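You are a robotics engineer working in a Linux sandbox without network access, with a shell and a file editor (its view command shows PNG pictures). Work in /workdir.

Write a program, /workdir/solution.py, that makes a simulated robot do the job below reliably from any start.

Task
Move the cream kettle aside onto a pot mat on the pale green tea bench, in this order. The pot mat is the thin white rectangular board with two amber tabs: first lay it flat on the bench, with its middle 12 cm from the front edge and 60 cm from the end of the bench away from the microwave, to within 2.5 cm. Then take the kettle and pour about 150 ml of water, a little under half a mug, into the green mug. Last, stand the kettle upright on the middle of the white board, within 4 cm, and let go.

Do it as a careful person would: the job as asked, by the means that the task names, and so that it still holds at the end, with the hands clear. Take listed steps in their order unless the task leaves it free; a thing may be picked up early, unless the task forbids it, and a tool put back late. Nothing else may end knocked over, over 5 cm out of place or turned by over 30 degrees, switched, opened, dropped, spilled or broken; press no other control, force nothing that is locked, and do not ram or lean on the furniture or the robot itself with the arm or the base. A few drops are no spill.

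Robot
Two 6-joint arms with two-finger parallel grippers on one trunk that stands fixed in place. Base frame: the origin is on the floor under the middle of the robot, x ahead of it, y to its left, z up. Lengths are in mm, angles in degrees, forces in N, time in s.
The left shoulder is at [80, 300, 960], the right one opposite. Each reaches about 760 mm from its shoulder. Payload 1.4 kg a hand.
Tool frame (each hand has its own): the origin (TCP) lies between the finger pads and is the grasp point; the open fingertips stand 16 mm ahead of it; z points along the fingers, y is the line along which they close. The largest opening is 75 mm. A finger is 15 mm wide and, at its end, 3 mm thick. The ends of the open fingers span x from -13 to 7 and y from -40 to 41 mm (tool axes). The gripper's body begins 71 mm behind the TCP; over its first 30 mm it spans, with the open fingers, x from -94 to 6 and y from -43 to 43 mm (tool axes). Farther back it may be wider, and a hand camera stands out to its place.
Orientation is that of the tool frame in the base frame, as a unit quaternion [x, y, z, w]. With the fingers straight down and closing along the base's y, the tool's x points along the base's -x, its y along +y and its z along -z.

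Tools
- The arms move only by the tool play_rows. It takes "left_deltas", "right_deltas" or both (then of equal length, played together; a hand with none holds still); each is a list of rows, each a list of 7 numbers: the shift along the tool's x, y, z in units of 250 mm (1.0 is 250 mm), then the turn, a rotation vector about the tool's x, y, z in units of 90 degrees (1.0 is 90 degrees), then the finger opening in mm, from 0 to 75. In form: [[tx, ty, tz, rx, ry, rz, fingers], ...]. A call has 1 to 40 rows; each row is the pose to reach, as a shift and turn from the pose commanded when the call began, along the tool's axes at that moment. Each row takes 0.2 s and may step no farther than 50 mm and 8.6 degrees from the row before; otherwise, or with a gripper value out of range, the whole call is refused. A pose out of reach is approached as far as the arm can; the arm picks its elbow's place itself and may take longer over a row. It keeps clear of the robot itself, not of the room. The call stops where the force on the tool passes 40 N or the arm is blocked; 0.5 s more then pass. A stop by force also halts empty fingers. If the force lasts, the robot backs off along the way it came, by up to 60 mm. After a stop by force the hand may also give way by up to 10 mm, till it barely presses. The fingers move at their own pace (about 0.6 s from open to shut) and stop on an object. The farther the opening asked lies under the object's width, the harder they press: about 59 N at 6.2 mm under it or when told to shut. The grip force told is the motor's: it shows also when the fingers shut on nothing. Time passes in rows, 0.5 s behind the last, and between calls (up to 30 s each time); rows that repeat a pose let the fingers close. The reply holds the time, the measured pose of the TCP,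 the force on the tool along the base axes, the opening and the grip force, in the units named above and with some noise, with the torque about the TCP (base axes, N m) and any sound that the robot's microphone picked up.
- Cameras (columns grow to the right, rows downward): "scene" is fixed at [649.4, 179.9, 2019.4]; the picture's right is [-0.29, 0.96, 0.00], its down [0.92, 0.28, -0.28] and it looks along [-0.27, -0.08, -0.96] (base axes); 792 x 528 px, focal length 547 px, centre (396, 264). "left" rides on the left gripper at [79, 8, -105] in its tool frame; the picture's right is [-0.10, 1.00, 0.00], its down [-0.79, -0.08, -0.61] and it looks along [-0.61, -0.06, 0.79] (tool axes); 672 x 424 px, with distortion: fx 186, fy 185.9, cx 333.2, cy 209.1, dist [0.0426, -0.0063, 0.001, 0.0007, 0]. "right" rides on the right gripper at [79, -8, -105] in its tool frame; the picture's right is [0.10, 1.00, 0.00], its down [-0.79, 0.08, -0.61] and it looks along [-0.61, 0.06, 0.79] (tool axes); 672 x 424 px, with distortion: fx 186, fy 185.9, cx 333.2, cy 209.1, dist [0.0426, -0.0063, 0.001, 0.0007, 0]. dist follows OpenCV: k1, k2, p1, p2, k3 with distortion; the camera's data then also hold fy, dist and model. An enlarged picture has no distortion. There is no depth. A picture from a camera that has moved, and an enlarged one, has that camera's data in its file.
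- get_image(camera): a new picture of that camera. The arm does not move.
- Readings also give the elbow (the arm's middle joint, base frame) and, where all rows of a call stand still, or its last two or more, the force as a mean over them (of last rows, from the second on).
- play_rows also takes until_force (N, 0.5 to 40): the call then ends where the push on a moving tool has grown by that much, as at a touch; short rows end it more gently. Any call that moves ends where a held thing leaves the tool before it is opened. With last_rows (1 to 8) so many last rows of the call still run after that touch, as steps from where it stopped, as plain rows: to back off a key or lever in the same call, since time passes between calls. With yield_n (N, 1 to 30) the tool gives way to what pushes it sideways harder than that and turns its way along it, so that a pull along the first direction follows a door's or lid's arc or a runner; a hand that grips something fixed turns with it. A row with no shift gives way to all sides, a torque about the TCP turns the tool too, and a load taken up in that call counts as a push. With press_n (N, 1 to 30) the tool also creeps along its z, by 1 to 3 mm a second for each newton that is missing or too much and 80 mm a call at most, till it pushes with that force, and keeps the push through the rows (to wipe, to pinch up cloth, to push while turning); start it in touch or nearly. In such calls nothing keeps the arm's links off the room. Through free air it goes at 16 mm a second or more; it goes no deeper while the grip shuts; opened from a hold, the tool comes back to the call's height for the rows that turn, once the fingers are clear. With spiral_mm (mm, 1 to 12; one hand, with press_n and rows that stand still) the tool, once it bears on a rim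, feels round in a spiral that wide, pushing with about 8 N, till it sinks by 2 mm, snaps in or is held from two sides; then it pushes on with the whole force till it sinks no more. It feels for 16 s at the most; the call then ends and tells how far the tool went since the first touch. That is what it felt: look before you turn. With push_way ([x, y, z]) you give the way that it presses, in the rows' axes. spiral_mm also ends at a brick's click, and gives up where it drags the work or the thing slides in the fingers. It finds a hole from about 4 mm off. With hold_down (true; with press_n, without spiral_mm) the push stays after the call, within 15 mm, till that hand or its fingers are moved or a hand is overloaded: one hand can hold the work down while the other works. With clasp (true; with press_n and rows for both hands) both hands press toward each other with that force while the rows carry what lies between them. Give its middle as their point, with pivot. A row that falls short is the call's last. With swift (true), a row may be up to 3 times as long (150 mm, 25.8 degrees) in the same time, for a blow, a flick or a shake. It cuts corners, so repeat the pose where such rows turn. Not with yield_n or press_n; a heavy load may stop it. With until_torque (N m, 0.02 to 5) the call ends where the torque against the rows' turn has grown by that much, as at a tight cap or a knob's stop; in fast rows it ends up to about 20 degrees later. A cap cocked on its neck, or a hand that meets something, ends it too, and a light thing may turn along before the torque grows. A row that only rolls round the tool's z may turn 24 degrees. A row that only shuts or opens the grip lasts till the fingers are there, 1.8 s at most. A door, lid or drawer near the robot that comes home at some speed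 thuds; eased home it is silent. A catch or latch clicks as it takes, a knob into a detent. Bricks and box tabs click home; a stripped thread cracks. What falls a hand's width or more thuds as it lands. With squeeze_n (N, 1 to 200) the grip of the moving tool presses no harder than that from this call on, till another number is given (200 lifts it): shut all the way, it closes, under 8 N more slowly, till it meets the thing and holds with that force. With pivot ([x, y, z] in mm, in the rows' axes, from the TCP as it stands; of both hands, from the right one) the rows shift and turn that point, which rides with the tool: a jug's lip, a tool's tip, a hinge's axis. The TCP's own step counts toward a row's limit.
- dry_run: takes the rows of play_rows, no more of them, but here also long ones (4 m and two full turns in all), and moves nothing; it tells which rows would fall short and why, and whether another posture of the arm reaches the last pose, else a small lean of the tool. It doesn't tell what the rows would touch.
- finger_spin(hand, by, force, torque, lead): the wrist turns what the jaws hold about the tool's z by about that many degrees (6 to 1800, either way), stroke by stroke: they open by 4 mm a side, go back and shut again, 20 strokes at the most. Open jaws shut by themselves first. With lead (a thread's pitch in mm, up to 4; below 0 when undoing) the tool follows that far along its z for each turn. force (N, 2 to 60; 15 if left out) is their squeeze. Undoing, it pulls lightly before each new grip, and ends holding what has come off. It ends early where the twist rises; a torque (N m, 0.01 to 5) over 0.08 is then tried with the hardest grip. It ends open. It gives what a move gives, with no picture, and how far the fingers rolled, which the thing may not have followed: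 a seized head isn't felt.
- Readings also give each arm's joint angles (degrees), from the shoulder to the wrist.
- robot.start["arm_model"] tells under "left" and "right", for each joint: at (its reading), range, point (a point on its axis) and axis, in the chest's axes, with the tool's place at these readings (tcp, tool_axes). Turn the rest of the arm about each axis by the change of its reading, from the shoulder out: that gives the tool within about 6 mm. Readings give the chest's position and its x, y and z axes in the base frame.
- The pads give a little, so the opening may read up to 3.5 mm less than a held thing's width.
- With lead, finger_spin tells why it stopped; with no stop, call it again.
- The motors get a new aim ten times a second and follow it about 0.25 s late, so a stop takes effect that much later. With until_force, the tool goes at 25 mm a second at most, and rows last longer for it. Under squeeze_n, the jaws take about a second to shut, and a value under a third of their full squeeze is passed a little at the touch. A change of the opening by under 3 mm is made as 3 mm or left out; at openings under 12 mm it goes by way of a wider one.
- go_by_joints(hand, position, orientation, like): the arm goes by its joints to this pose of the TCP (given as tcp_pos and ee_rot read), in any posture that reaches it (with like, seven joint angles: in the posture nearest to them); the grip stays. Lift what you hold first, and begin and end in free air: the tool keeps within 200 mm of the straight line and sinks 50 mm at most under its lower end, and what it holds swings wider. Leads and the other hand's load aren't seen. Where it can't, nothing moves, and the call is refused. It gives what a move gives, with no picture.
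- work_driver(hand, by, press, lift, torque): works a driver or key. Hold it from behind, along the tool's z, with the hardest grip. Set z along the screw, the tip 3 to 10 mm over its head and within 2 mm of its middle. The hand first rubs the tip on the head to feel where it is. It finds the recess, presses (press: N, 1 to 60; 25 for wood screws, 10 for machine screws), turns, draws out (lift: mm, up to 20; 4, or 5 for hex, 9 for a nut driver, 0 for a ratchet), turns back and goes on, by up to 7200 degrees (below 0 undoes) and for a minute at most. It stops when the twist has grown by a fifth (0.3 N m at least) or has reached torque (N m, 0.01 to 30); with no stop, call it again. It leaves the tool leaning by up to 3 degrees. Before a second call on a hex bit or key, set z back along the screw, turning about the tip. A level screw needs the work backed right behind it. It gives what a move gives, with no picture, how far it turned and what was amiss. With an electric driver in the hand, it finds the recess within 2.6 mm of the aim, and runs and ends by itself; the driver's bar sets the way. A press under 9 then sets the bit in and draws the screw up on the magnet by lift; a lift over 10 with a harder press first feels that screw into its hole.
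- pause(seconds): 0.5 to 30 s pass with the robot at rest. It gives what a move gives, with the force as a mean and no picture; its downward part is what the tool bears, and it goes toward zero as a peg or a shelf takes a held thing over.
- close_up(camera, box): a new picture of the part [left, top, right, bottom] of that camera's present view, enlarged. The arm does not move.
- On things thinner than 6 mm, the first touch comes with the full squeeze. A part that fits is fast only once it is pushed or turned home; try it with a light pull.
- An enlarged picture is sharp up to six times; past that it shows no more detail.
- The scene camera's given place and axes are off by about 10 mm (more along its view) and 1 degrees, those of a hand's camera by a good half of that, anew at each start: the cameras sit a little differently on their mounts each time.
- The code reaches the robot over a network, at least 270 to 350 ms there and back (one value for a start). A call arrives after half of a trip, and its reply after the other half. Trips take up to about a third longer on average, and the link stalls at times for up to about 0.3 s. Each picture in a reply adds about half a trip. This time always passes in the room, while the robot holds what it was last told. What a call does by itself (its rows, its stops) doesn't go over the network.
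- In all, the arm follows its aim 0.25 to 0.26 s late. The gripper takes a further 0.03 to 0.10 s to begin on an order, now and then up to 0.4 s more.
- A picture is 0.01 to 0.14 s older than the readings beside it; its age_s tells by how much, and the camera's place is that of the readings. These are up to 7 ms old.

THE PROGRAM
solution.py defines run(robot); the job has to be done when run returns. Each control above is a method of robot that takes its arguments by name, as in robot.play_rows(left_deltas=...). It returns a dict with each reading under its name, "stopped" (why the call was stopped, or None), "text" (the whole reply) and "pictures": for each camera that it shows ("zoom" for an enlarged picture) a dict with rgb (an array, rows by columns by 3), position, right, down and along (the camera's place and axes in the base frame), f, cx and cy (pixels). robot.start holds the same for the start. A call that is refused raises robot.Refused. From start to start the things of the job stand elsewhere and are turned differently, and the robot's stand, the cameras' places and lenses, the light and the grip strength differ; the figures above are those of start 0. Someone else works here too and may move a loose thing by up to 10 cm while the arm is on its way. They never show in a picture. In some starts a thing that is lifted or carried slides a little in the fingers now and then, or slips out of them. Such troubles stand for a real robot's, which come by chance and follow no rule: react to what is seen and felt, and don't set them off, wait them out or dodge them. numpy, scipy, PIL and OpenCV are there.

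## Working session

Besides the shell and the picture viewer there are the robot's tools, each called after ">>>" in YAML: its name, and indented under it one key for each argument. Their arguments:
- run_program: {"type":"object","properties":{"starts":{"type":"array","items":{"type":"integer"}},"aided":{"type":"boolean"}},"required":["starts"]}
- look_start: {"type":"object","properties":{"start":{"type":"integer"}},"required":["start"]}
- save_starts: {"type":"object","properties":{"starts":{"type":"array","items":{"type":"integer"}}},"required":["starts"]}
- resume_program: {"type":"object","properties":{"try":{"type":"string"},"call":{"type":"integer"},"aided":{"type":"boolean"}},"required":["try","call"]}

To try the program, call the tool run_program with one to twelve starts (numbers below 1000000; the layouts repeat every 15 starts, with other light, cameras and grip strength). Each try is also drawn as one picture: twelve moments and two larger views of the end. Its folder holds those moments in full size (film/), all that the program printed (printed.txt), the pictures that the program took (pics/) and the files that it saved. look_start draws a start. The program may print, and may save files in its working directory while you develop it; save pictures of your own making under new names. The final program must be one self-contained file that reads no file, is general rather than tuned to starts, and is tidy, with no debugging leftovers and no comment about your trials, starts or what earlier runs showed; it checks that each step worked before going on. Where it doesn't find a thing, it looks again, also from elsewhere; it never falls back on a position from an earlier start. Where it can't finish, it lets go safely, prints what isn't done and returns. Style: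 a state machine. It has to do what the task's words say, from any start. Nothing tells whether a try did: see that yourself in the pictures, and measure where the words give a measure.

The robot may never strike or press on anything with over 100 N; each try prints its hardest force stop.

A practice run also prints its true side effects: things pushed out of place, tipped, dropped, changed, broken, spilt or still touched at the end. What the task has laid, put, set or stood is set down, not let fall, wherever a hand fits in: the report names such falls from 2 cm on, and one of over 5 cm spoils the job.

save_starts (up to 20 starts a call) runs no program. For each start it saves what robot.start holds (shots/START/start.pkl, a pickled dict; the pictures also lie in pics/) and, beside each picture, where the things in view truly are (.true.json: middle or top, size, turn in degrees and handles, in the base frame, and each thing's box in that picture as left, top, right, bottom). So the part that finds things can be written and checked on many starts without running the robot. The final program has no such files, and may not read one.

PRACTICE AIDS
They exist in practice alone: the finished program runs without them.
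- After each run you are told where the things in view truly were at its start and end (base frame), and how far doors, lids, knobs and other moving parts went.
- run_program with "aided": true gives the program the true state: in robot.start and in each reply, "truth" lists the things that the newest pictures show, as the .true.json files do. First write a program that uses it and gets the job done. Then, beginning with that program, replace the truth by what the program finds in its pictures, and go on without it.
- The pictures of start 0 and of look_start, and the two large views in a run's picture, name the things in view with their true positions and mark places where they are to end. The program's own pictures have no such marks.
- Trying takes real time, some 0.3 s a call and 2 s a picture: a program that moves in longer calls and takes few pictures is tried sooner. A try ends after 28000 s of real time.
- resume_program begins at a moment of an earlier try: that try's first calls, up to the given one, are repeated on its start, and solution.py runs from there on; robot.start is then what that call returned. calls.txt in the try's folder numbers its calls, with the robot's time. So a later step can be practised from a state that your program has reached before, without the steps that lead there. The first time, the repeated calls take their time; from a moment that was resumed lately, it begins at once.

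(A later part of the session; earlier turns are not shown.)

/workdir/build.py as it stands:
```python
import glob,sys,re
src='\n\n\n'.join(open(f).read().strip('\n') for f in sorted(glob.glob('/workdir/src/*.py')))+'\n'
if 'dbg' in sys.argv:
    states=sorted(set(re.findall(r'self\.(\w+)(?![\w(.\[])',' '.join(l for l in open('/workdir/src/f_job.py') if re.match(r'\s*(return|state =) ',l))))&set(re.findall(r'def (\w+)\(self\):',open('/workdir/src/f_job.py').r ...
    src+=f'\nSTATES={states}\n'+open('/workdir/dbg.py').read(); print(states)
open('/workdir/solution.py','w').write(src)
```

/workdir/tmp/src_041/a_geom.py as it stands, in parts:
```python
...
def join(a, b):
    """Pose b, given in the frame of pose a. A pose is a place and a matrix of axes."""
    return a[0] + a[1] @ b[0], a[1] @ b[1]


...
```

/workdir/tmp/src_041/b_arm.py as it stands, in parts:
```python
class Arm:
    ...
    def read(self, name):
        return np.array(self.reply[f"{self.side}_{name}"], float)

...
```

```bash
cd /workdir && cut -c1-330 runs/044_start11/printed.txt | head -30
```

```text
2 75.2 [lift] lip true [  90.9 -234.8  134.7] est [-54.8 -25.4 177.4] tilt 58.3 rot err [ 23.7 -51.5  58. ] seat [   4.4 -105.5  149.9] [ 29.5 -59.9  56.3] grip 51.8 trk [-12.2   0.2  10.8] lead 28 gap 22.1
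8 89.2 [line_up] lip true [  94.1 -207.   121.2] est [-62.3 -30.  140.8] tilt 59.9 rot err [ 17.1 -48.2  52.9] trk [-2.   0.2  0.3] lead 29 gap 22.4 bearing -66 view [ 37.3  34.4  23.3  47.8  47.1 -96.7]
10 89.2 [aim] mug err [-7.8 -0.1] lip true [  94.1 -207.   121.2] est [-63.5 -28.  140.8] tilt 59.9 rot err [ 17.1 -48.2  52.9] Mug@s9:0.56/51 Mug@r10:0.58/82 Kettle@s9:0.22/73! Kettle@r10:0.40/48!
12 99.5 [find_load] K [ 123.5  147.6 1082.1] tilt 60.2 est-true [-2.3 -9.  19.2] [ 0.4 -1.1  2.7] trk [-2.   0.2  0.3] lead 29 gap 22.4 Kettle@s12:0.62/129
13 99.5 [bring_back] K [ 123.9  147.3 1082. ] tilt 60.1 est-true [-2.7 -8.7 19.4] [ 0.4 -1.   2.5] seat [   6.4 -107.2  148.8] [ 22.4 -56.7  51.1] grip 52.0 trk [-2.   0.2  0.3] lead 29 gap 22.4 Mat@s13:0.81/122 Mat@s13:0.81/122
16 109.8 [hover] K [386.7 -39.9 945.9] tilt 34.9 est-true [-3.1 55.7 72. ] [ 11.9 -11.7  11. ] seat [   7.5 -105.5  148.6] [ 38.5 -57.   60.7] grip 51.4 trk [ 4.2 -3.  21.6] lead 40 gap 22.6 Kettle@s15:0.33/182! Kettle@r16:0.23/52!
17 109.8 [find_load] K [386.7 -39.9 945.9] tilt 34.9 est-true [-6.3  2.3  9.3] [1.1 0.1 1. ] trk [ 4.2 -3.  21.6] lead 40 gap 22.6 Kettle@s17:0.76/161
18 109.8 [bring_back] K [386.7 -39.9 945.9] tilt 34.9 est-true [-6.3  2.3  9.3] [1.1 0.1 1. ] seat [   7.5 -105.5  148.6] [ 38.5 -57.   60.7] grip 51.4 trk [ 4.2 -3.  21.6] lead 40 gap 22.6 Mat@s18:0.52/46 Mat@s18:0.52/46
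21 122.7 [hover] K [352.6 -30.7 952.6] tilt 41.1 est-true [10.3 48.2 40.3] [ 15.2 -14.1  19. ] seat [  -2.8 -105.1  151.3] [ 58.  -52.6  80.9] grip 52.5 trk [-1.3 -9.8  1.3] lead 55 gap 23.1 Kettle@s20:0.29/172! Kettle@r21:0.23/65!
22 122.7 [find_load] K [352.6 -30.7 952.6] tilt 41.1 est-true [-4.6  1.2  8.1] [ 0.9 -0.6  0.4] trk [-1.3 -9.8  1.3] lead 55 gap 23.1 Kettle@s22:0.76/156
23 122.7 [bring_back] K [352.9 -30.9 952.6] tilt 41.1 est-true [-4.8  1.4  8.1] [ 0.9 -0.6  0.7] seat [  -3.  -105.   151.3] [ 57.9 -52.6  81.2] grip 52.5 trk [-1.3 -9.8  1.3] lead 55 gap 23.1 Mat@s23:0.73/66 Mat@s23:0.73/66
25 135.4 [hover] K [336.7   7.3 953.2] tilt 42.8 est-true [-5.7  0.4 12. ] [ 0.6 -0.3  1. ] seat [  -3.9 -106.6  150.3] [ 62.  -51.1  85.8] grip 52.4 trk [-0.5 -6.4  1.6] lead 58 gap 22.9 Kettle@s25:0.79/160 Mat@s25:0.75/78 Mat@s25:0.75/78
25 135.4 [set_down] K [336.7   7.3 953.2] tilt 42.8 est-true [-5.7  0.4 12. ] [ 0.6 -0.3  1. ] trk [-0.5 -6.4  1.6] lead 58 gap 22.9
Step 'set_down' failed: the left arm does not reach [ 360.   -5. 1026.].
27 144.7 [hover] K [320.   -1.2 950.9] tilt 44.3 est-true [-4.4 -0.5 13.2] [ 0.2 -0.2  0.7] seat [  -6.  -108.6  150.4] [ 70.5 -47.5  93.4] grip 52.0 trk [-1.7 -4.5  9.2] lead 49 gap 22.9 Kettle@s27:0.74/124 Mat@s27:0.74/76 Mat@s27:0.74/76
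27 144.7 [set_down] K [320.   -1.2 950.9] tilt 44.3 est-true [-4.4 -0.5 13.2] [ 0.2 -0.2  0.7] trk [-1.7 -4.5  9.2] lead 49 gap 22.9
27 144.7 [give_up] K [320.   -1.2 950.9] tilt 44.3 est-true [-4.4 -0.5 13.2] [ 0.2 -0.2  0.7] trk [-1.7 -4.5  9.2] lead 49 gap 22.9
Step 'give_up' failed: the left arm does not reach [ 372.   13. 1037.].
Not done: pour the water; stand the kettle on the mat.


                                                                                                                                                                                                                                                                                                                                          
END 144.7 level 0.0 peak 0.0 todo ['pour the water', 'stand the kettle on the mat'] {'survey': 2, 'find_load': 3, 'bring_back': 3, 'hover': 3}
```

View /workdir/runs/044_start11/film.png

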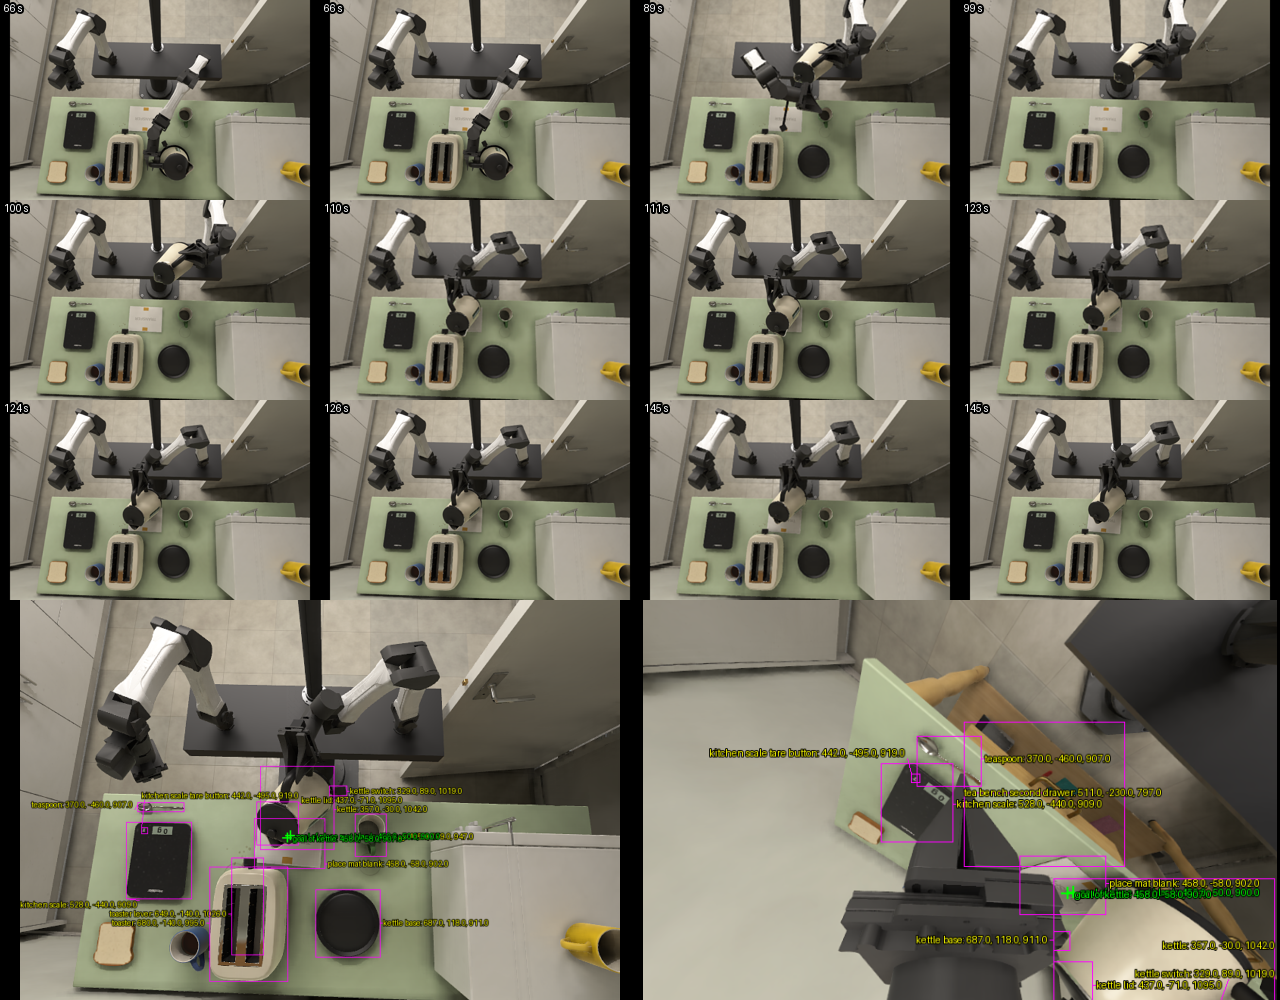

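```bash
cd /workdir && python3 build.py dbg >/dev/null && cat > tmp/sum.py <<'E'
import sys,glob,re
for d in sorted(glob.glob(f'/workdir/runs/{sys.argv[1]}_start*'),key=lambda s:int(s.split('start')[-1])):
    L=open(d+'/printed.txt').read().split('\n'); print('==',d.split('/')[-1])
    for l in L:
        m=re.search(r'\[(grip|lift|bring_back|hover)\].*?(seat .*? grip \S+)',l)
        if m: print('   ',m.group(1),re.sub(r'\s+',' ',m.group(2)))
        elif re.search(r'>>|failed|Traceback|END|\[check\]|find_load\]|recover\]',l): print('   ',re.sub(r'\s+',' ',l)[:210])
    print('    levels',[(a,b) for a,b in zip(re.findall(r'\[pour\].*peak (\S+)','\n'.join(L)),re.findall(r'\[gauge\] level (\S+)','\n'.join(L))[1:])][-5:])
E
```

```text
(no output)
```

>>> run_program:
  starts: [3,45,46,47,49,50,51,53,54,56]
  aided: true

```text
start 3: the program ran to its end; ended at 235 s after 99 calls; force stops 0; side effects: none; picture: runs/045_start3/film.png
truly, at the start (base frame, mm): place mat blank middle [436.0, -195.0, 902.0], turned -90.0 degrees; tea bench top [608.0, 100.0, 900.0], turned -90.0 degrees; kettle middle [688.0, 87.0, 1014.0], turned -90.0 degrees; mug middle [488.0, 242.0, 947.0], turned -6.0 degrees; microwave timer dial middle [438.0, 417.0, 997.0], turned to 0.0 degrees (shut 0.0, open 300.0); microwave power dial middle [438.0, 417.0, 1094.0], turned to 180.0 degrees (shut 0.0, open 180.0); teaspoon middle [370.0, -461.0, 907.0], turned -90.0 degrees; kitchen scale tare button middle [442.0, -496.0, 919.0], slid to -0.0 (shut 0.0, open 2.0); kitchen scale middle [528.0, -441.0, 909.0], turned -90.0 degrees; tea bench first drawer middle [511.0, 430.0, 797.0], slid to 0.0 (shut 0.0, open 320.0); microwave door middle [466.0, 646.0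, 1041.0], turned to 0.0 degrees (shut 0.0, open 100.0); kettle switch middle [591.0, 63.0, 938.0], turned to 0.0 degrees (shut 0.0, open 14.0); tea bench second drawer middle [511.0, -230.0, 797.0], slid to 0.0 (shut 0.0, open 320.0); toaster browning dial middle [540.0, -171.0, 938.0], turned to 100.0 degrees (shut 0.0, open 250.0); kettle lid middle [689.0, 115.0, 1115.0], turned to -0.0 degrees (shut 0.0, open 82.0); kettle base middle [688.0, 118.0, 911.0], turned -90.0 degrees
truly, at the end (base frame, mm): place mat blank middle [449.0, -54.0, 902.0], turned -91.0 degrees; tea bench top [608.0, 100.0, 900.0], turned -90.0 degrees; kettle middle [441.0, -72.0, 1002.0], turned -103.0 degrees; mug middle [488.0, 242.0, 947.0], turned -6.0 degrees; kettle switch middle [341.0, -72.0, 926.0], turned to 0.0 degrees (shut 0.0, open 14.0); kettle lid middle [448.0, -44.0, 1103.0], turned to -0.0 degrees (shut 0.0, open 82.0); teaspoon middle [370.0, -461.0, 907.0], turned -90.0 degrees; kitchen scale tare button middle [442.0, -496.0, 919.0], slid to -0.0 (shut 0.0, open 2.0); toaster browning dial middle [540.0, -171.0, 938.0], turned to 100.0 degrees (shut 0.0, open 250.0); kitchen scale middle [528.0, -441.0, 909.0], turned -90.0 degrees; tea bench second drawer middle [511.0, -230.0, 797.0], slid to 0.0 (shut 0.0, open 320.0); toaster lever middle [649.0, -141.0, 1026.0], slid to -0.0 (shut 0.0, open 76.0); toaster middle [680.0, -141.0, 995.0], turned -90.0 degrees
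truly, parts that move: microwave timer dial turns from 0 (shut) to 300 (open) degrees: 0 at the start, 0 to 0 on the way, 0 at the end; microwave power dial turns from 0 (shut) to 180 (open) degrees: 180 at the start, 180 to 180 on the way, 180 at the end; kitchen scale tare button slides from 0 (shut) to 2 (open) mm: -0 at the start, -0 to -0 on the way, -0 at the end; tea bench first drawer slides from 0 (shut) to 320 (open) mm: 0 at the start, 0 to 0 on the way, 0 at the end; microwave door turns from 0 (shut) to 100 (open) degrees: 0 at the start, 0 to 0 on the way, 0 at the end; kettle switch turns from 0 (shut) to 14 (open) degrees: 0 at the start, 0 to 0 on the way, 0 at the end; tea bench second drawer slides from 0 (shut) to 320 (open) mm: 0 at the start, 0 to 0 on the way, 0 at the end; toaster browning dial turns from 0 (shut) to 250 (open) degrees: 100 at the start, 100 to 100 on the way, 100 at the end
Kettle@r85:0.66/82
88 199.3 [aim] mug err [ 0.4 -8.1] lip true [-53.3 -25.1  95.2] est [-53.6 -23.2  94.8] tilt 47.9 rot err [ 0.3  0.1 -0. ] Mug@s87:0.15/83! Mug@r88:0.56/82 Kettle@s87:0.76/149 Kettle@r88:0.65/74
89 199.3 [gauge] level 45.5 Mug@r89:0.66/82 W 45.5:0.137 seen 4.0
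92 211.9 [bring_back] K [ 266.6  140.9 1016.9] tilt 48.0 est-true [ 2.1 -6.3 -0.4] [ 0.2 -0.3 -0.2] seat [  37.3 -104.9  111.3] [-0.8 -6.9 10.2] grip 55.7 trk [ 1.  -0.6 21.9] lead 66 gap 19.5 Mat@s92:0.83/122 Mat@s92:0.83/122
94 220.7 [hover] K [415.  -65.6 949.3] tilt 2.0 est-true [ 4.  -6.7 18.5] [-0.4 -0.6 -1. ] seat [  38.  -118.   106.3] [ 3.4 -8.3  7.7] grip 56.0 trk [-3.1  7.1  1.4] lead 60 gap 19.5 Kettle@s94:0.78/181 Mat@s94:0.66/43 Mat@s94:0.66/43
98 234.2 [set_down] 
99 234.2 [check] mat true [-1. -4.] yaw -91.0 kettle-mat [-1.1 13.7  2.1] tilt 0.1 Kettle@s99:0.80/220 Mat@s99:0.59/64 Mat@s99:0.59/64
All done.


                                                                                                                                                                                                                                                                                                                                                                                                                                                                                                                                                                                                                                                                                                                                                                                                                                                                                                                                                                                                                                                                                                                                                                                                                                                                                                                                                                                                                                                                                                                                                            
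END 234.2 level 45.5 peak 85.7 todo [] {'survey': 2, 'aim': 13, 'gauge': 10, 'pour': 9}

start 45: the program ran to its end; ended at 204 s after 80 calls; force stops 0; side effects: none; picture: runs/045_start45/film.png
truly, at the start (base frame, mm): place mat blank middle [381.0, -196.0, 902.0], turned -90.0 degrees; tea bench top [608.0, 200.0, 900.0], turned -90.0 degrees; kettle middle [688.0, 187.0, 1014.0], turned -90.0 degrees; mug middle [435.0, 381.0, 947.0], turned 84.0 degrees; teaspoon middle [343.0, -420.0, 907.0], turned -90.0 degrees; kitchen scale tare button middle [415.0, -455.0, 919.0], slid to -0.0 (shut 0.0, open 2.0); microwave timer dial middle [438.0, 517.0, 997.0], turned to 0.0 degrees (shut 0.0, open 300.0); microwave power dial middle [438.0, 517.0, 1094.0], turned to 180.0 degrees (shut 0.0, open 180.0); kitchen scale middle [501.0, -400.0, 909.0], turned -90.0 degrees; kettle switch middle [591.0, 163.0, 938.0], turned to 0.0 degrees (shut 0.0, open 14.0); tea bench first drawer middle [511.0, 530.0, 797.0], slid to 0.0 (shut 0.0, open 320.0); kettle lid middle [689.0, 215.0, 1115.0], turned to -0.0 degrees (shut 0.0, open 82.0); kettle base middle [688.0, 218.0, 911.0], turned -90.0 degrees; toaster browning dial middle [513.0, -130.0, 938.0], turned to 100.0 degrees (shut 0.0, open 250.0); toaster cancel button middle [516.0, -70.0, 938.0], slid to -0.0 (shut 0.0, open 2.0)
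truly, at the end (base frame, mm): place mat blank middle [450.0, 48.0, 902.0], turned -91.0 degrees; tea bench top [608.0, 200.0, 900.0], turned -90.0 degrees; kettle middle [443.0, 17.0, 1002.0], turned -96.0 degrees; mug middle [435.0, 381.0, 947.0], turned 84.0 degrees; kettle switch middle [345.0, 2.0, 926.0], turned to 0.0 degrees (shut 0.0, open 14.0); kettle lid middle [447.0, 45.0, 1103.0], turned to -0.0 degrees (shut 0.0, open 82.0); teaspoon middle [343.0, -420.0, 907.0], turned -90.0 degrees; kitchen scale tare button middle [415.0, -455.0, 919.0], slid to -0.0 (shut 0.0, open 2.0); toaster cancel button middle [516.0, -70.0, 938.0], slid to -0.0 (shut 0.0, open 2.0); toaster browning dial middle [513.0, -130.0, 938.0], turned to 100.0 degrees (shut 0.0, open 250.0); kitchen scale middle [501.0, -400.0, 909.0], turned -90.0 degrees; toaster lever middle [622.0, -100.0, 1026.0], slid to -0.0 (shut 0.0, open 76.0); tea bench second drawer middle [511.0, -130.0, 797.0], slid to 0.0 (shut 0.0, open 320.0); toaster middle [653.0, -100.0, 995.0], turned -90.0 degrees
truly, parts that move: kitchen scale tare button slides from 0 (shut) to 2 (open) mm: -0 at the start, -0 to -0 on the way, -0 at the end; microwave timer dial turns from 0 (shut) to 300 (open) degrees: 0 at the start, 0 to 0 on the way, 0 at the end; microwave power dial turns from 0 (shut) to 180 (open) degrees: 180 at the start, 180 to 180 on the way, 180 at the end; kettle switch turns from 0 (shut) to 14 (open) degrees: 0 at the start, 0 to 0 on the way, 0 at the end; tea bench first drawer slides from 0 (shut) to 320 (open) mm: 0 at the start, 0 to 0 on the way, 0 at the end; kettle lid turns from 0 (shut) to 82 (open) degrees: -0 at the start, -0 to -0 on the way, -0 at the end; toaster browning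 dial turns from 0 (shut) to 250 (open) degrees: 100 at the start, 100 to 100 on the way, 100 at the end; toaster cancel button slides from 0 (shut) to 2 (open) mm: -0 at the start, -0 to -0 on the way, -0 at the end
1 gap 21.1 peak 82.1
69 169.1 [aim] mug err [-12.5 -10.7] lip true [-65.2 -28.6  64.1] est [-63.2 -25.   69.6] tilt 50.5 rot err [ 0.7  1.  -0.7] Mug@s68:0.63/62 Mug@r69:0.59/82 Kettle@s68:0.67/95 Kettle@r69:0.63/64
70 169.1 [gauge] level 44.0 Mug@r70:0.61/56 W 44.0:0.141 seen 4.0
73 181.5 [bring_back] K [251.3 213.8 995.7] tilt 50.1 est-true [-13.6  -5.7   2.8] [ 0.8  0.3 -1.3] seat [   6.3 -131.3  104. ] [-0.6  0.8 -5.1] grip 58.4 trk [-3.3 -3.4  4.9] lead 31 gap 21.1 Mat@s73:0.82/122 Mat@s73:0.82/122
75 190.2 [hover] K [416.5  60.1 969.8] tilt 4.4 est-true [-8.  -6.7  7.2] [-0.1 -0.2 -1. ] seat [  10.  -126.7  110.3] [-3.6  0.3 -4.5] grip 59.0 trk [-2.6 -0.   0.3] lead 50 gap 21.1 Kettle@s75:0.68/101 Mat@s75:0.74/79 Mat@s75:0.74/79
79 203.6 [set_down] 
80 203.6 [check] mat true [ 0. -2.] yaw -91.0 kettle-mat [-3.5  0.5  2.1] tilt 0.1 Kettle@s80:0.69/114 Mat@s80:0.66/72 Mat@s80:0.66/72
All done.


                                                                                                                                                                                                                                                                                                                                                                                                                                                                                                                                                                                                                                                                                                                                                                                                                                                                                                                                                                                                                                                                                                                                                                                                                                                                                                                      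                                                                                                                                                                                                                                      
END 203.6 level 44.0 peak 82.1 todo [] {'survey': 2, 'aim': 9, 'gauge': 8, 'pour': 7}

start 46: the program ran to its end; ended at 237 s after 99 calls; force stops 0; side effects: none; picture: runs/045_start46/film.png
truly, at the start (base frame, mm): place mat blank middle [446.0, -35.0, 902.0], turned -90.0 degrees; tea bench top [608.0, 250.0, 900.0], turned -90.0 degrees; kettle middle [688.0, 237.0, 1014.0], turned -90.0 degrees; mug middle [474.0, 459.0, 947.0], turned 50.0 degrees; teaspoon middle [370.0, -340.0, 907.0], turned -90.0 degrees; kitchen scale tare button middle [442.0, -375.0, 919.0], slid to -0.0 (shut 0.0, open 2.0); microwave timer dial middle [438.0, 566.0, 997.0], turned to 0.0 degrees (shut 0.0, open 300.0); microwave power dial middle [438.0, 566.0, 1094.0], turned to 180.0 degrees (shut 0.0, open 180.0); kettle switch middle [591.0, 213.0, 938.0], turned to 0.0 degrees (shut 0.0, open 14.0); kitchen scale middle [528.0, -320.0, 909.0], turned -90.0 degrees; toaster cancel button middle [543.0, 10.0, 938.0], slid to -0.0 (shut 0.0, open 2.0); kettle lid middle [689.0, 265.0, 1115.0], turned to -0.0 degrees (shut 0.0, open 82.0); kettle base middle [688.0, 268.0, 911.0], turned -90.0 degrees; tea bench first drawer middle [511.0, 580.0, 797.0], slid to 0.0 (shut 0.0, open 320.0); toaster browning dial middle [540.0, -50.0, 938.0], turned to 100.0 degrees (shut 0.0, open 250.0)
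truly, at the end (base frame, mm): place mat blank middle [447.0, 105.0, 902.0], turned -90.0 degrees; tea bench top [608.0, 250.0, 900.0], turned -90.0 degrees; kettle middle [438.0, 85.0, 1002.0], turned -100.0 degrees; mug middle [474.0, 459.0, 947.0], turned 51.0 degrees; kettle switch middle [338.0, 77.0, 926.0], turned to 0.0 degrees (shut 0.0, open 14.0); kettle lid middle [443.0, 112.0, 1103.0], turned to -0.0 degrees (shut 0.0, open 82.0); teaspoon middle [370.0, -340.0, 907.0], turned -90.0 degrees; toaster browning dial middle [540.0, -50.0, 938.0], turned to 100.0 degrees (shut 0.0, open 250.0); kitchen scale middle [528.0, -320.0, 909.0], turned -90.0 degrees; toaster lever middle [649.0, -20.0, 1026.0], slid to -0.0 (shut 0.0, open 76.0); tea bench second drawer middle [511.0, -80.0, 797.0], slid to 0.0 (shut 0.0, open 320.0); toaster middle [680.0, -20.0, 995.0], turned -90.0 degrees
truly, parts that move: kitchen scale tare button slides from 0 (shut) to 2 (open) mm: -0 at the start, -0 to -0 on the way, -0 at the end; microwave timer dial turns from 0 (shut) to 300 (open) degrees: 0 at the start, 0 to 0 on the way, 0 at the end; microwave power dial turns from 0 (shut) to 180 (open) degrees: 180 at the start, 180 to 180 on the way, 180 at the end; kettle switch turns from 0 (shut) to 14 (open) degrees: 0 at the start, 0 to 0 on the way, 0 at the end; toaster cancel button slides from 0 (shut) to 2 (open) mm: -0 at the start, -0 to -0 on the way, -0 at the end; kettle lid turns from 0 (shut) to 82 (open) degrees: -0 at the start, -0 to -0 on the way, -0 at the end; tea bench first drawer slides from 0 (shut) to 320 (open) mm: 0 at the start, 0 to 0 on the way, 0 at the end; toaster browning dial turns from 0 (shut) to 250 (open) degrees: 100 at the start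, 100 to 100 on the way, 100 at the end
eak 84.0
88 200.7 [aim] mug err [-2.4 -9.5] lip true [-59.5 -21.1  75.5] est [-58.4 -19.9  77.3] tilt 49.2 rot err [ 0.8  0.1 -0.2] Mug@s87:0.69/83 Mug@r88:0.60/82 Kettle@s87:0.62/87 Kettle@r88:0.64/68
89 200.7 [gauge] level 47.5 Mug@r89:0.68/82 W 47.5:0.132 seen 7.0
92 214.7 [bring_back] K [ 312.8  274.5 1001.6] tilt 49.2 est-true [-1.1 -8.8  0.1] [ 0.7 -0.4 -0.2] seat [  26.3 -123.   107.3] [ 3.1 -4.8  1.3] grip 54.1 trk [ 0.4 -1.8  7. ] lead 44 gap 19.8 Mat@s92:0.80/122 Mat@s92:0.80/122
94 223.3 [hover] K [406.1 121.5 957.2] tilt 2.5 est-true [-2.5 -7.6 12.3] [0.1 0.9 0. ] seat [  27.8 -123.8  108.5] [ 3.1 -5.3  1.1] grip 53.9 trk [-0.1  4.9 -6.4] lead 47 gap 19.8 Kettle@s94:0.76/111 Mat@s94:0.70/66 Mat@s94:0.70/66
98 236.3 [set_down] 
99 236.3 [check] mat true [-3.  5.] yaw -90.0 kettle-mat [-4.8 10.1  2. ] tilt 0.1 Kettle@s99:0.72/180 Mat@s99:0.53/62 Mat@s99:0.52/62
All done.


                                                                                                                                                                                                                                                                                                                                                                                                                                                                                                                                                                                                                                                                                                                                                                                                                                                                                                                                                                                                                                                                                                                                                                                                                                                                                                                                                                                                                                                                                                                        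                                    
END 236.3 level 47.5 peak 83.9 todo [] {'survey': 3, 'slide_mat': 2, 'aim': 10, 'gauge': 9, 'pour': 8}

start 47: the program ran to its end; ended at 272 s after 110 calls; force stops 0; side effects: none; picture: runs/045_start47/film.png
truly, at the start (base frame, mm): place mat blank middle [417.0, -126.0, 902.0], turned -90.0 degrees; tea bench top [608.0, 200.0, 900.0], turned -90.0 degrees; kettle middle [688.0, 187.0, 1014.0], turned -90.0 degrees; mug middle [421.0, 360.0, 947.0], turned 23.0 degrees; teaspoon middle [409.0, -420.0, 907.0], turned -90.0 degrees; microwave timer dial middle [438.0, 517.0, 997.0], turned to 0.0 degrees (shut 0.0, open 300.0); microwave power dial middle [438.0, 517.0, 1094.0], turned to 180.0 degrees (shut 0.0, open 180.0); kitchen scale tare button middle [481.0, -455.0, 919.0], slid to -0.0 (shut 0.0, open 2.0); kettle switch middle [591.0, 163.0, 938.0], turned to 0.0 degrees (shut 0.0, open 14.0); kitchen scale middle [567.0, -400.0, 909.0], turned -90.0 degrees; tea bench first drawer middle [511.0, 530.0, 797.0], slid to 0.0 (shut 0.0, open 320.0); kettle lid middle [689.0, 215.0, 1115.0], turned to -0.0 degrees (shut 0.0, open 82.0); kettle base middle [688.0, 218.0, 911.0], turned -90.0 degrees
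truly, at the end (base frame, mm): place mat blank middle [455.0, 49.0, 902.0], turned -94.0 degrees; tea bench top [608.0, 200.0, 900.0], turned -90.0 degrees; kettle middle [442.0, 15.0, 1002.0], turned -102.0 degrees; mug middle [421.0, 360.0, 947.0], turned 23.0 degrees; kettle switch middle [342.0, 12.0, 926.0], turned to 0.0 degrees (shut 0.0, open 14.0); kettle lid middle [448.0, 43.0, 1103.0], turned to -0.0 degrees (shut 0.0, open 82.0); teaspoon middle [409.0, -420.0, 907.0], turned -90.0 degrees; kitchen scale tare button middle [481.0, -455.0, 919.0], slid to -0.0 (shut 0.0, open 2.0); toaster cancel button middle [582.0, -70.0, 938.0], slid to -0.0 (shut 0.0, open 2.0); toaster browning dial middle [579.0, -130.0, 938.0], turned to 100.0 degrees (shut 0.0, open 250.0); tea bench second drawer middle [511.0, -130.0, 797.0], slid to 0.0 (shut 0.0, open 320.0); kitchen scale middle [567.0, -400.0, 909.0], turned -90.0 degrees; toaster lever middle [688.0, -100.0, 1026.0], slid to -0.0 (shut 0.0, open 76.0); toaster middle [719.0, -100.0, 995.0], turned -90.0 degrees
truly, parts that move: microwave timer dial turns from 0 (shut) to 300 (open) degrees: 0 at the start, 0 to 0 on the way, 0 at the end; microwave power dial turns from 0 (shut) to 180 (open) degrees: 180 at the start, 180 to 180 on the way, 180 at the end; kitchen scale tare button slides from 0 (shut) to 2 (open) mm: -0 at the start, -0 to -0 on the way, -0 at the end; kettle switch turns from 0 (shut) to 14 (open) degrees: 0 at the start, 0 to 0 on the way, 0 at the end; tea bench first drawer slides from 0 (shut) to 320 (open) mm: 0 at the start, 0 to 0 on the way, 0 at the end; kettle lid turns from 0 (shut) to 82 (open) degrees: -0 at the start, -0 to -0 on the way, -0 at the end; toaster browning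 dial turns from 0 (shut) to 250 (open) degrees: 100 at the start, 100 to 100 on the way, 100 at the end; toaster cancel button slides from 0 (shut) to 2 (open) mm: -0 at the start, -0 to -0 on the way, -0 at the end
 mug err [ -9.2 -11.3] lip true [-54.5 -27.8  74.7] est [-54.4 -26.8  77.7] tilt 48.5 rot err [-0.   0.4  0.5] Mug@s98:0.67/54 Mug@r99:0.63/83 Kettle@s98:0.72/112 Kettle@r99:0.70/92
100 235.5 [gauge] level 46.5 Mug@r100:0.69/67 W 46.5:0.132 seen 4.0
103 249.0 [bring_back] K [ 218.7  209.4 1000.6] tilt 48.5 est-true [ -9.1 -10.2   2.1] [0.4 0.5 0. ] seat [  25.2 -124.5  110.7] [ 5.  -6.9  1.1] grip 54.6 trk [-4.8 -4.1  8.9] lead 35 gap 19.9 Mat@s103:0.82/122 Mat@s103:0.82/122
105 257.9 [hover] K [418.3  70.  958.5] tilt 7.6 est-true [-7.1  2.5 14. ] [-0.1  0.2 -0.2] seat [  20.8 -122.4  121.3] [  2.  -10.9   2.2] grip 54.8 trk [-6.6 -1.7 -4.5] lead 50 gap 19.6 Kettle@s105:0.72/134 Mat@s105:0.66/56 Mat@s105:0.66/56
109 271.4 [set_down] 
110 271.4 [check] mat true [ 5. -1.] yaw -94.0 kettle-mat [-6.8 -2.8  2. ] tilt 0.0 Kettle@s110:0.63/145 Mat@s110:0.63/52 Mat@s110:0.63/52
All done.


                                                                                                                                                                                                                                                                                                                                                                                                                                                                                                                                                                                                                                                                                                                                                                                                                                                                                                                                                                                                                                                                                                                                                                                                                                                                                                                                       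                                                                                                                                                                                                                     
END 271.4 level 46.5 peak 83.1 todo [] {'survey': 4, 'slide_mat': 3, 'aim': 10, 'gauge': 9, 'pour': 8}

start 49: the program ran to its end; ended at 233 s after 97 calls; force stops 0; side effects: none; picture: runs/045_start49/film.png
truly, at the start (base frame, mm): place mat blank middle [389.0, -240.0, 902.0], turned -90.0 degrees; tea bench top [608.0, 100.0, 900.0], turned -90.0 degrees; kettle middle [688.0, 87.0, 1014.0], turned -90.0 degrees; mug middle [418.0, 216.0, 947.0], turned 9.0 degrees; microwave timer dial middle [438.0, 417.0, 997.0], turned to 0.0 degrees (shut 0.0, open 300.0); microwave power dial middle [438.0, 417.0, 1094.0], turned to 180.0 degrees (shut 0.0, open 180.0); teaspoon middle [370.0, -546.0, 907.0], turned -90.0 degrees; kitchen scale tare button middle [442.0, -581.0, 919.0], slid to -0.0 (shut 0.0, open 2.0); kitchen scale middle [528.0, -526.0, 909.0], turned -90.0 degrees; tea bench first drawer middle [511.0, 430.0, 797.0], slid to 0.0 (shut 0.0, open 320.0); toaster browning dial middle [540.0, -256.0, 938.0], turned to 100.0 degrees (shut 0.0, open 250.0); microwave door middle [466.0, 646.0, 1041.0], turned to 0.0 degrees (shut 0.0, open 100.0); kettle switch middle [591.0, 63.0, 938.0], turned to 0.0 degrees (shut 0.0, open 14.0); toaster cancel button middle [543.0, -196.0, 938.0], slid to -0.0 (shut 0.0, open 2.0); tea bench second drawer middle [511.0, -230.0, 797.0], slid to 0.0 (shut 0.0, open 320.0); kettle lid middle [689.0, 115.0, 1115.0], turned to -0.0 degrees (shut 0.0, open 82.0)
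truly, at the end (base frame, mm): place mat blank middle [454.0, -47.0, 902.0], turned -90.0 degrees; tea bench top [608.0, 100.0, 900.0], turned -90.0 degrees; kettle middle [452.0, -72.0, 1002.0], turned -102.0 degrees; mug middle [418.0, 216.0, 947.0], turned 9.0 degrees; kettle switch middle [352.0, -76.0, 926.0], turned to 0.0 degrees (shut 0.0, open 14.0); kettle lid middle [458.0, -45.0, 1103.0], turned to -0.0 degrees (shut 0.0, open 82.0); teaspoon middle [370.0, -546.0, 907.0], turned -90.0 degrees; toaster cancel button middle [543.0, -196.0, 938.0], slid to -0.0 (shut 0.0, open 2.0); toaster browning dial middle [540.0, -256.0, 938.0], turned to 100.0 degrees (shut 0.0, open 250.0); kitchen scale tare button middle [442.0, -581.0, 919.0], slid to -0.0 (shut 0.0, open 2.0); kitchen scale middle [528.0, -526.0, 909.0], turned -90.0 degrees; tea bench second drawer middle [511.0, -230.0, 797.0], slid to 0.0 (shut 0.0, open 320.0); toaster lever middle [649.0, -226.0, 1026.0], slid to -0.0 (shut 0.0, open 76.0); toaster middle [680.0, -226.0, 995.0], turned -90.0 degrees
truly, parts that move: microwave timer dial turns from 0 (shut) to 300 (open) degrees: 0 at the start, 0 to 0 on the way, 0 at the end; microwave power dial turns from 0 (shut) to 180 (open) degrees: 180 at the start, 180 to 180 on the way, 180 at the end; kitchen scale tare button slides from 0 (shut) to 2 (open) mm: -0 at the start, -0 to -0 on the way, -0 at the end; tea bench first drawer slides from 0 (shut) to 320 (open) mm: 0 at the start, 0 to 0 on the way, 0 at the end; toaster browning dial turns from 0 (shut) to 250 (open) degrees: 100 at the start, 100 to 100 on the way, 100 at the end; microwave door turns from 0 (shut) to 100 (open) degrees: 0 at the start, 0 to 0 on the way, 0 at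 the end; kettle switch turns from 0 (shut) to 14 (open) degrees: 0 at the start, 0 to 0 on the way, 0 at the end; toaster cancel button slides from 0 (shut) to 2 (open) mm: -0 at the start, -0 to -0 on the way, -0 at the end
19.4 peak 83.7
86 197.5 [aim] mug err [-5.8 -0.8] lip true [-56.5 -23.7  88.1] est [-56.8 -22.3  88.5] tilt 47.8 rot err [ 0.9 -0.  -0.5] Mug@s85:0.66/53 Mug@r86:0.60/82 Kettle@s85:0.73/128 Kettle@r86:0.69/104
87 197.5 [gauge] level 44.0 Mug@r87:0.71/82 W 44.0:0.136 seen 4.0
90 210.1 [bring_back] K [ 178.8  151.1 1011.5] tilt 47.8 est-true [-4.6  2.6 -3.7] [ 0.6 -0.8 -0.5] seat [  27.6 -128.1  114.4] [ -1.  -11.    2.9] grip 59.3 trk [-3.1  0.1 13.7] lead 50 gap 19.4 Mat@s90:0.84/122 Mat@s90:0.84/122
92 218.8 [hover] K [413.2 -41.7 964.5] tilt 4.6 est-true [-13.4   6.   14.9] [-0.2 -0.2 -0.1] seat [  27.6 -122.4  122.2] [ -3.8 -14.6   2.3] grip 58.4 trk [-0.   2.8  0.1] lead 62 gap 19.0 Kettle@s92:0.76/131 Mat@s92:0.65/47 Mat@s92:0.65/47
96 232.6 [set_down] 
97 232.6 [check] mat true [4. 3.] yaw -90.0 kettle-mat [4.1 5.5 2.1] tilt 0.1 Kettle@s97:0.72/121 Mat@s97:0.57/68 Mat@s97:0.57/68
All done.


                                                                                                                                                                                                                                                                                                                                                                                                                                                                                                                                                                                                                                                                                                                                                                                                                                                                                                                                                                                                                                                                                                                                                                                                                                                                                                               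                                                                                                                                                                                                                                             
END 232.6 level 44.0 peak 83.1 todo [] {'survey': 2, 'aim': 12, 'gauge': 10, 'pour': 9}

start 50: the program ran to its end; ended at 236 s after 96 calls; force stops 0; side effects: none; picture: runs/045_start50/film.png
truly, at the start (base frame, mm): place mat blank middle [455.0, -251.0, 902.0], turned -90.0 degrees; tea bench top [608.0, 150.0, 900.0], turned -90.0 degrees; kettle middle [688.0, 137.0, 1014.0], turned -90.0 degrees; mug middle [456.0, 331.0, 947.0], turned 135.0 degrees; microwave timer dial middle [438.0, 467.0, 997.0], turned to 0.0 degrees (shut 0.0, open 300.0); teaspoon middle [416.0, -470.0, 907.0], turned -90.0 degrees; microwave power dial middle [438.0, 467.0, 1094.0], turned to 180.0 degrees (shut 0.0, open 180.0); kitchen scale tare button middle [488.0, -505.0, 919.0], slid to -0.0 (shut 0.0, open 2.0); kitchen scale middle [574.0, -450.0, 909.0], turned -90.0 degrees; kettle switch middle [591.0, 113.0, 938.0], turned to 0.0 degrees (shut 0.0, open 14.0); tea bench first drawer middle [511.0, 480.0, 797.0], slid to 0.0 (shut 0.0, open 320.0); kettle lid middle [689.0, 165.0, 1115.0], turned to -0.0 degrees (shut 0.0, open 82.0); kettle base middle [688.0, 168.0, 911.0], turned -90.0 degrees; microwave door middle [466.0, 696.0, 1041.0], turned to 0.0 degrees (shut 0.0, open 100.0)
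truly, at the end (base frame, mm): place mat blank middle [452.0, 2.0, 902.0], turned -91.0 degrees; tea bench top [608.0, 150.0, 900.0], turned -90.0 degrees; kettle middle [444.0, -16.0, 1002.0], turned -95.0 degrees; mug middle [456.0, 331.0, 947.0], turned 135.0 degrees; kettle switch middle [346.0, -31.0, 926.0], turned to 0.0 degrees (shut 0.0, open 14.0); kettle lid middle [447.0, 12.0, 1103.0], turned to -0.0 degrees (shut 0.0, open 82.0); teaspoon middle [416.0, -470.0, 907.0], turned -90.0 degrees; kitchen scale tare button middle [488.0, -505.0, 919.0], slid to -0.0 (shut 0.0, open 2.0); toaster cancel button middle [589.0, -120.0, 938.0], slid to -0.0 (shut 0.0, open 2.0); toaster browning dial middle [586.0, -180.0, 938.0], turned to 100.0 degrees (shut 0.0, open 250.0); tea bench second drawer middle [511.0, -180.0, 797.0], slid to 0.0 (shut 0.0, open 320.0); kitchen scale middle [574.0, -450.0, 909.0], turned -90.0 degrees; toaster lever middle [695.0, -150.0, 1026.0], slid to -0.0 (shut 0.0, open 76.0); toaster middle [726.0, -150.0, 995.0], turned -90.0 degrees
truly, parts that move: microwave timer dial turns from 0 (shut) to 300 (open) degrees: 0 at the start, 0 to 0 on the way, 0 at the end; microwave power dial turns from 0 (shut) to 180 (open) degrees: 180 at the start, 180 to 180 on the way, 180 at the end; kitchen scale tare button slides from 0 (shut) to 2 (open) mm: -0 at the start, -0 to -0 on the way, -0 at the end; kettle switch turns from 0 (shut) to 14 (open) degrees: 0 at the start, 0 to 0 on the way, 0 at the end; tea bench first drawer slides from 0 (shut) to 320 (open) mm: 0 at the start, 0 to 0 on the way, 0 at the end; kettle lid turns from 0 (shut) to 82 (open) degrees: -0 at the start, -0 to -0 on the way, -0 at the end; microwave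 door turns from 0 (shut) to 100 (open) degrees: 0 at the start, 0 to 0 on the way, 0 at the end; toaster browning dial turns from 0 (shut) to 250 (open) degrees: 100 at the start, 100 to 100 on the way, 100 at the end
ak 83.2
85 201.3 [aim] mug err [-3.9 -5.6] lip true [-62.7 -23.9  73.5] est [-60.4 -21.5  77.6] tilt 49.5 rot err [ 0.9  0.8 -0.4] Mug@s84:0.71/82 Mug@r85:0.56/82 Kettle@s84:0.64/88 Kettle@r85:0.58/74
86 201.3 [gauge] level 48.0 Mug@r86:0.65/82 W 48.0:0.125 seen 4.0
89 213.6 [bring_back] K [ 276.4  191.3 1000.7] tilt 49.8 est-true [-1.5 -1.6  1.8] [ 1.2 -0.7 -1.1] seat [  22.2 -118.2   98.1] [-0.1  0.1 -1.8] grip 56.8 trk [-1.4  0.2  6.6] lead 36 gap 20.7 Mat@s89:0.84/122 Mat@s89:0.84/122
91 222.2 [hover] K [406.8   9.8 955.8] tilt 1.8 est-true [-2.5  3.5 14.4] [ 0.9  0.3 -0.5] seat [  27.8 -122.    94.4] [ 2.1  0.3 -3.1] grip 56.4 trk [-1.2  7.6 -2.3] lead 52 gap 20.7 Kettle@s91:0.66/145 Mat@s91:0.77/81 Mat@s91:0.77/81
95 235.1 [set_down] 
96 235.1 [check] mat true [2. 2.] yaw -91.0 kettle-mat [-5.7 13.6  2.2] tilt 0.2 Kettle@s96:0.67/119 Mat@s96:0.55/74 Mat@s96:0.55/74
All done.


                                                                                                                                                                                                                                                                                                                                                                                                                                                                                                                                                                                                                                                                                                                                                                                                                                                                                                                                                                                                                                                                                                                                                                                                                                                                                                                                     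                                                                                                                                                                                                                       
END 235.1 level 48.0 peak 83.0 todo [] {'survey': 3, 'slide_mat': 2, 'aim': 10, 'gauge': 9, 'pour': 8}

start 51: the program ran to its end; ended at 213 s after 85 calls; force stops 0; side effects: none; picture: runs/045_start51/film.png
truly, at the start (base frame, mm): place mat blank middle [424.0, -221.0, 902.0], turned -90.0 degrees; tea bench top [608.0, 100.0, 900.0], turned -90.0 degrees; kettle middle [688.0, 87.0, 1014.0], turned -90.0 degrees; mug middle [481.0, 261.0, 947.0], turned 175.0 degrees; microwave timer dial middle [438.0, 417.0, 997.0], turned to 0.0 degrees (shut 0.0, open 300.0); teaspoon middle [345.0, -520.0, 907.0], turned -90.0 degrees; microwave power dial middle [438.0, 417.0, 1094.0], turned to 180.0 degrees (shut 0.0, open 180.0); kitchen scale middle [503.0, -500.0, 909.0], turned -90.0 degrees; tea bench first drawer middle [511.0, 430.0, 797.0], slid to 0.0 (shut 0.0, open 320.0); toaster browning dial middle [515.0, -230.0, 938.0], turned to 100.0 degrees (shut 0.0, open 250.0); microwave door middle [466.0, 646.0, 1041.0], turned to 0.0 degrees (shut 0.0, open 100.0); kettle switch middle [591.0, 63.0, 938.0], turned to 0.0 degrees (shut 0.0, open 14.0); toaster cancel button middle [518.0, -170.0, 938.0], slid to -0.0 (shut 0.0, open 2.0); tea bench second drawer middle [511.0, -230.0, 797.0], slid to 0.0 (shut 0.0, open 320.0); kitchen door lever middle [-31.0, 563.0, 1021.0], turned to -0.0 degrees (shut 0.0, open 40.0); kettle lid middle [689.0, 115.0, 1115.0], turned to -0.0 degrees (shut 0.0, open 82.0)
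truly, at the end (base frame, mm): place mat blank middle [455.0, -52.0, 902.0], turned -91.0 degrees; tea bench top [608.0, 100.0, 900.0], turned -90.0 degrees; kettle middle [446.0, -76.0, 1002.0], turned -98.0 degrees; mug middle [481.0, 261.0, 947.0], turned 175.0 degrees; kettle switch middle [347.0, -87.0, 926.0], turned to 0.0 degrees (shut 0.0, open 14.0); kettle lid middle [450.0, -48.0, 1103.0], turned to -0.0 degrees (shut 0.0, open 82.0); teaspoon middle [345.0, -520.0, 907.0], turned -90.0 degrees; toaster cancel button middle [518.0, -170.0, 938.0], slid to -0.0 (shut 0.0, open 2.0); toaster browning dial middle [515.0, -230.0, 938.0], turned to 100.0 degrees (shut 0.0, open 250.0); kitchen scale tare button middle [417.0, -555.0, 919.0], slid to -0.0 (shut 0.0, open 2.0); kitchen scale middle [503.0, -500.0, 909.0], turned -90.0 degrees; toaster lever middle [624.0, -200.0, 1026.0], slid to -0.0 (shut 0.0, open 76.0); tea bench second drawer middle [511.0, -230.0, 797.0], slid to 0.0 (shut 0.0, open 320.0); toaster middle [655.0, -200.0, 995.0], turned -90.0 degrees
truly, parts that move: microwave timer dial turns from 0 (shut) to 300 (open) degrees: 0 at the start, 0 to 0 on the way, 0 at the end; microwave power dial turns from 0 (shut) to 180 (open) degrees: 180 at the start, 180 to 180 on the way, 180 at the end; tea bench first drawer slides from 0 (shut) to 320 (open) mm: 0 at the start, 0 to 0 on the way, 0 at the end; toaster browning dial turns from 0 (shut) to 250 (open) degrees: 100 at the start, 100 to 100 on the way, 100 at the end; microwave door turns from 0 (shut) to 100 (open) degrees: 0 at the start, 0 to 0 on the way, 0 at the end; kettle switch turns from 0 (shut) to 14 (open) degrees: 0 at the start, 0 to 0 on the way, 0 at the end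; toaster cancel button slides from 0 (shut) to 2 (open) mm: -0 at the start, -0 to -0 on the way, -0 at the end; tea bench second drawer slides from 0 (shut) to 320 (open) mm: 0 at the start, 0 to 0 on the way, 0 at the end
lead 30 gap 20.6 peak 84.1
74 178.2 [aim] mug err [-5.8 -8.3] lip true [-64.4 -27.3  73.6] est [-64.2 -23.7  75.3] tilt 48.8 rot err [0.  0.1 0. ] Mug@s73:0.55/77 Mug@r74:0.65/82 Kettle@s73:0.67/111 Kettle@r74:0.66/91
75 178.2 [gauge] level 49.5 Mug@r75:0.70/82 W 49.5:0.132 seen 4.0
78 190.6 [bring_back] K [281.8 177.5 998.6] tilt 48.8 est-true [-2.9 -6.2  2.7] [ 0.   0.  -0.3] seat [  15.7 -130.6  104.1] [ 1.2 -2.  -3.5] grip 58.1 trk [-4.8 -1.   8.8] lead 30 gap 20.6 Mat@s78:0.79/122 Mat@s78:0.79/122
80 199.3 [hover] K [425.3 -37.7 967.6] tilt 5.6 est-true [-0.8 -6.2 14. ] [-0.5  0.6 -0.8] seat [  11.9 -123.6  112.6] [-1.9 -1.3 -2.2] grip 57.9 trk [-2.3  2.2 -0.5] lead 65 gap 20.6 Kettle@s80:0.78/112 Mat@s80:0.65/60 Mat@s80:0.65/60
84 212.6 [set_down] 
85 212.6 [check] mat true [ 5. -2.] yaw -91.0 kettle-mat [-4.7  6.9  1.9] tilt 0.0 Kettle@s85:0.72/182 Mat@s85:0.50/58 Mat@s85:0.49/59
All done.


                                                                                                                                                                                                                                                                                                                                                                                                                                                                                                                                                                                                                                                                                                                                                                                                                                                                                                                                                                                                                                                                                                                                                                                                                                                                                                               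                                                                                                                                                                                                                                             
END 212.6 level 49.5 peak 83.8 todo [] {'survey': 2, 'aim': 10, 'gauge': 9, 'pour': 8}

start 53: the program ran to its end; ended at 247 s after 100 calls; force stops 0; side effects: none; picture: runs/045_start53/film.png
truly, at the start (base frame, mm): place mat blank middle [509.0, -142.0, 902.0], turned -90.0 degrees; tea bench top [608.0, 150.0, 900.0], turned -90.0 degrees; kettle middle [688.0, 137.0, 1014.0], turned -90.0 degrees; mug middle [478.0, 182.0, 947.0], turned -109.0 degrees; microwave timer dial middle [438.0, 467.0, 997.0], turned to 0.0 degrees (shut 0.0, open 300.0); microwave power dial middle [438.0, 467.0, 1094.0], turned to 180.0 degrees (shut 0.0, open 180.0); teaspoon middle [423.0, -470.0, 907.0], turned -90.0 degrees; kitchen scale tare button middle [495.0, -505.0, 919.0], slid to -0.0 (shut 0.0, open 2.0); kettle switch middle [591.0, 113.0, 938.0], turned to 0.0 degrees (shut 0.0, open 14.0); tea bench first drawer middle [511.0, 480.0, 797.0], slid to 0.0 (shut 0.0, open 320.0); kitchen scale middle [581.0, -450.0, 909.0], turned -90.0 degrees; kettle lid middle [689.0, 165.0, 1115.0], turned to -0.0 degrees (shut 0.0, open 82.0); kettle base middle [688.0, 168.0, 911.0], turned -90.0 degrees; microwave door middle [466.0, 696.0, 1041.0], turned to 0.0 degrees (shut 0.0, open 100.0)
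truly, at the end (base frame, mm): place mat blank middle [450.0, -4.0, 902.0], turned -90.0 degrees; tea bench top [608.0, 150.0, 900.0], turned -90.0 degrees; kettle middle [446.0, -30.0, 1002.0], turned -100.0 degrees; mug middle [478.0, 182.0, 947.0], turned -108.0 degrees; kettle switch middle [347.0, -38.0, 926.0], turned to 0.0 degrees (shut 0.0, open 14.0); kettle lid middle [451.0, -3.0, 1103.0], turned to -0.0 degrees (shut 0.0, open 82.0); teaspoon middle [423.0, -470.0, 907.0], turned -90.0 degrees; kitchen scale tare button middle [495.0, -505.0, 919.0], slid to -0.0 (shut 0.0, open 2.0); toaster cancel button middle [596.0, -120.0, 938.0], slid to -0.0 (shut 0.0, open 2.0); toaster browning dial middle [593.0, -180.0, 938.0], turned to 100.0 degrees (shut 0.0, open 250.0); tea bench second drawer middle [511.0, -180.0, 797.0], slid to 0.0 (shut 0.0, open 320.0); kitchen scale middle [581.0, -450.0, 909.0], turned -90.0 degrees; toaster lever middle [702.0, -150.0, 1026.0], slid to -0.0 (shut 0.0, open 76.0); toaster middle [733.0, -150.0, 995.0], turned -90.0 degrees
truly, parts that move: microwave timer dial turns from 0 (shut) to 300 (open) degrees: 0 at the start, 0 to 0 on the way, 0 at the end; microwave power dial turns from 0 (shut) to 180 (open) degrees: 180 at the start, 180 to 180 on the way, 180 at the end; kitchen scale tare button slides from 0 (shut) to 2 (open) mm: -0 at the start, -0 to -0 on the way, -0 at the end; kettle switch turns from 0 (shut) to 14 (open) degrees: 0 at the start, 0 to 0 on the way, 0 at the end; tea bench first drawer slides from 0 (shut) to 320 (open) mm: 0 at the start, 0 to 0 on the way, 0 at the end; kettle lid turns from 0 (shut) to 82 (open) degrees: -0 at the start, -0 to -0 on the way, -0 at the end; microwave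 door turns from 0 (shut) to 100 (open) degrees: 0 at the start, 0 to 0 on the way, 0 at the end; toaster browning dial turns from 0 (shut) to 250 (open) degrees: 100 at the start, 100 to 100 on the way, 100 at the end
peak 82.8
90 214.4 [aim] mug err [-6.7 -5.4] lip true [-58.6 -24.5  73.5] est [-58.4 -23.   75.5] tilt 49.2 rot err [0.2 0.1 0.7] Mug@s89:0.64/62 Mug@r90:0.52/81 Kettle@s89:0.72/129 Kettle@r90:0.69/118
91 214.4 [gauge] level 47.5 Mug@r91:0.65/81 W 47.5:0.134 seen 4.0
93 225.0 [bring_back] K [258.7 139.6 999.6] tilt 49.5 est-true [-3.2 -6.   2.4] [ 0.3 -0.4  0.4] seat [  14.4 -132.3  112.7] [-2.6 -4.1 -1.4] grip 57.4 trk [-2.9  0.2  8.6] lead 35 gap 20.0 Mat@s93:0.81/122 Mat@s93:0.81/122
95 233.6 [hover] K [405.5  15.2 971.3] tilt 3.2 est-true [-2.7  5.1  8.5] [ 1.2 -0.2  0. ] seat [  27.5 -123.3  114.5] [-4.6 -3.9 -1.3] grip 57.0 trk [-2.3  4.   2.5] lead 49 gap 20.0 Kettle@s95:0.65/97 Mat@s95:0.72/73 Mat@s95:0.72/73
99 246.8 [set_down] 
100 246.8 [check] mat true [ 0. -4.] yaw -90.0 kettle-mat [1.1 4.2 2. ] tilt 0.1 Kettle@s100:0.60/116 Mat@s100:0.62/70 Mat@s100:0.62/70
All done.


                                                                                                                                                                                                                                                                                                                                                                                                                                                                                                                                                                                                                                                                                                                                                                                                                                                                                                                                                                                                                                                                                                                                                                                                                                                                                                                                     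                                                                                                                                                                                                                       
END 246.8 level 47.5 peak 82.7 todo [] {'survey': 4, 'slide_mat': 3, 'aim': 10, 'gauge': 9, 'pour': 8}

start 54: the program ran to its end; ended at 225 s after 91 calls; force stops 0; side effects: none; picture: runs/045_start54/film.png
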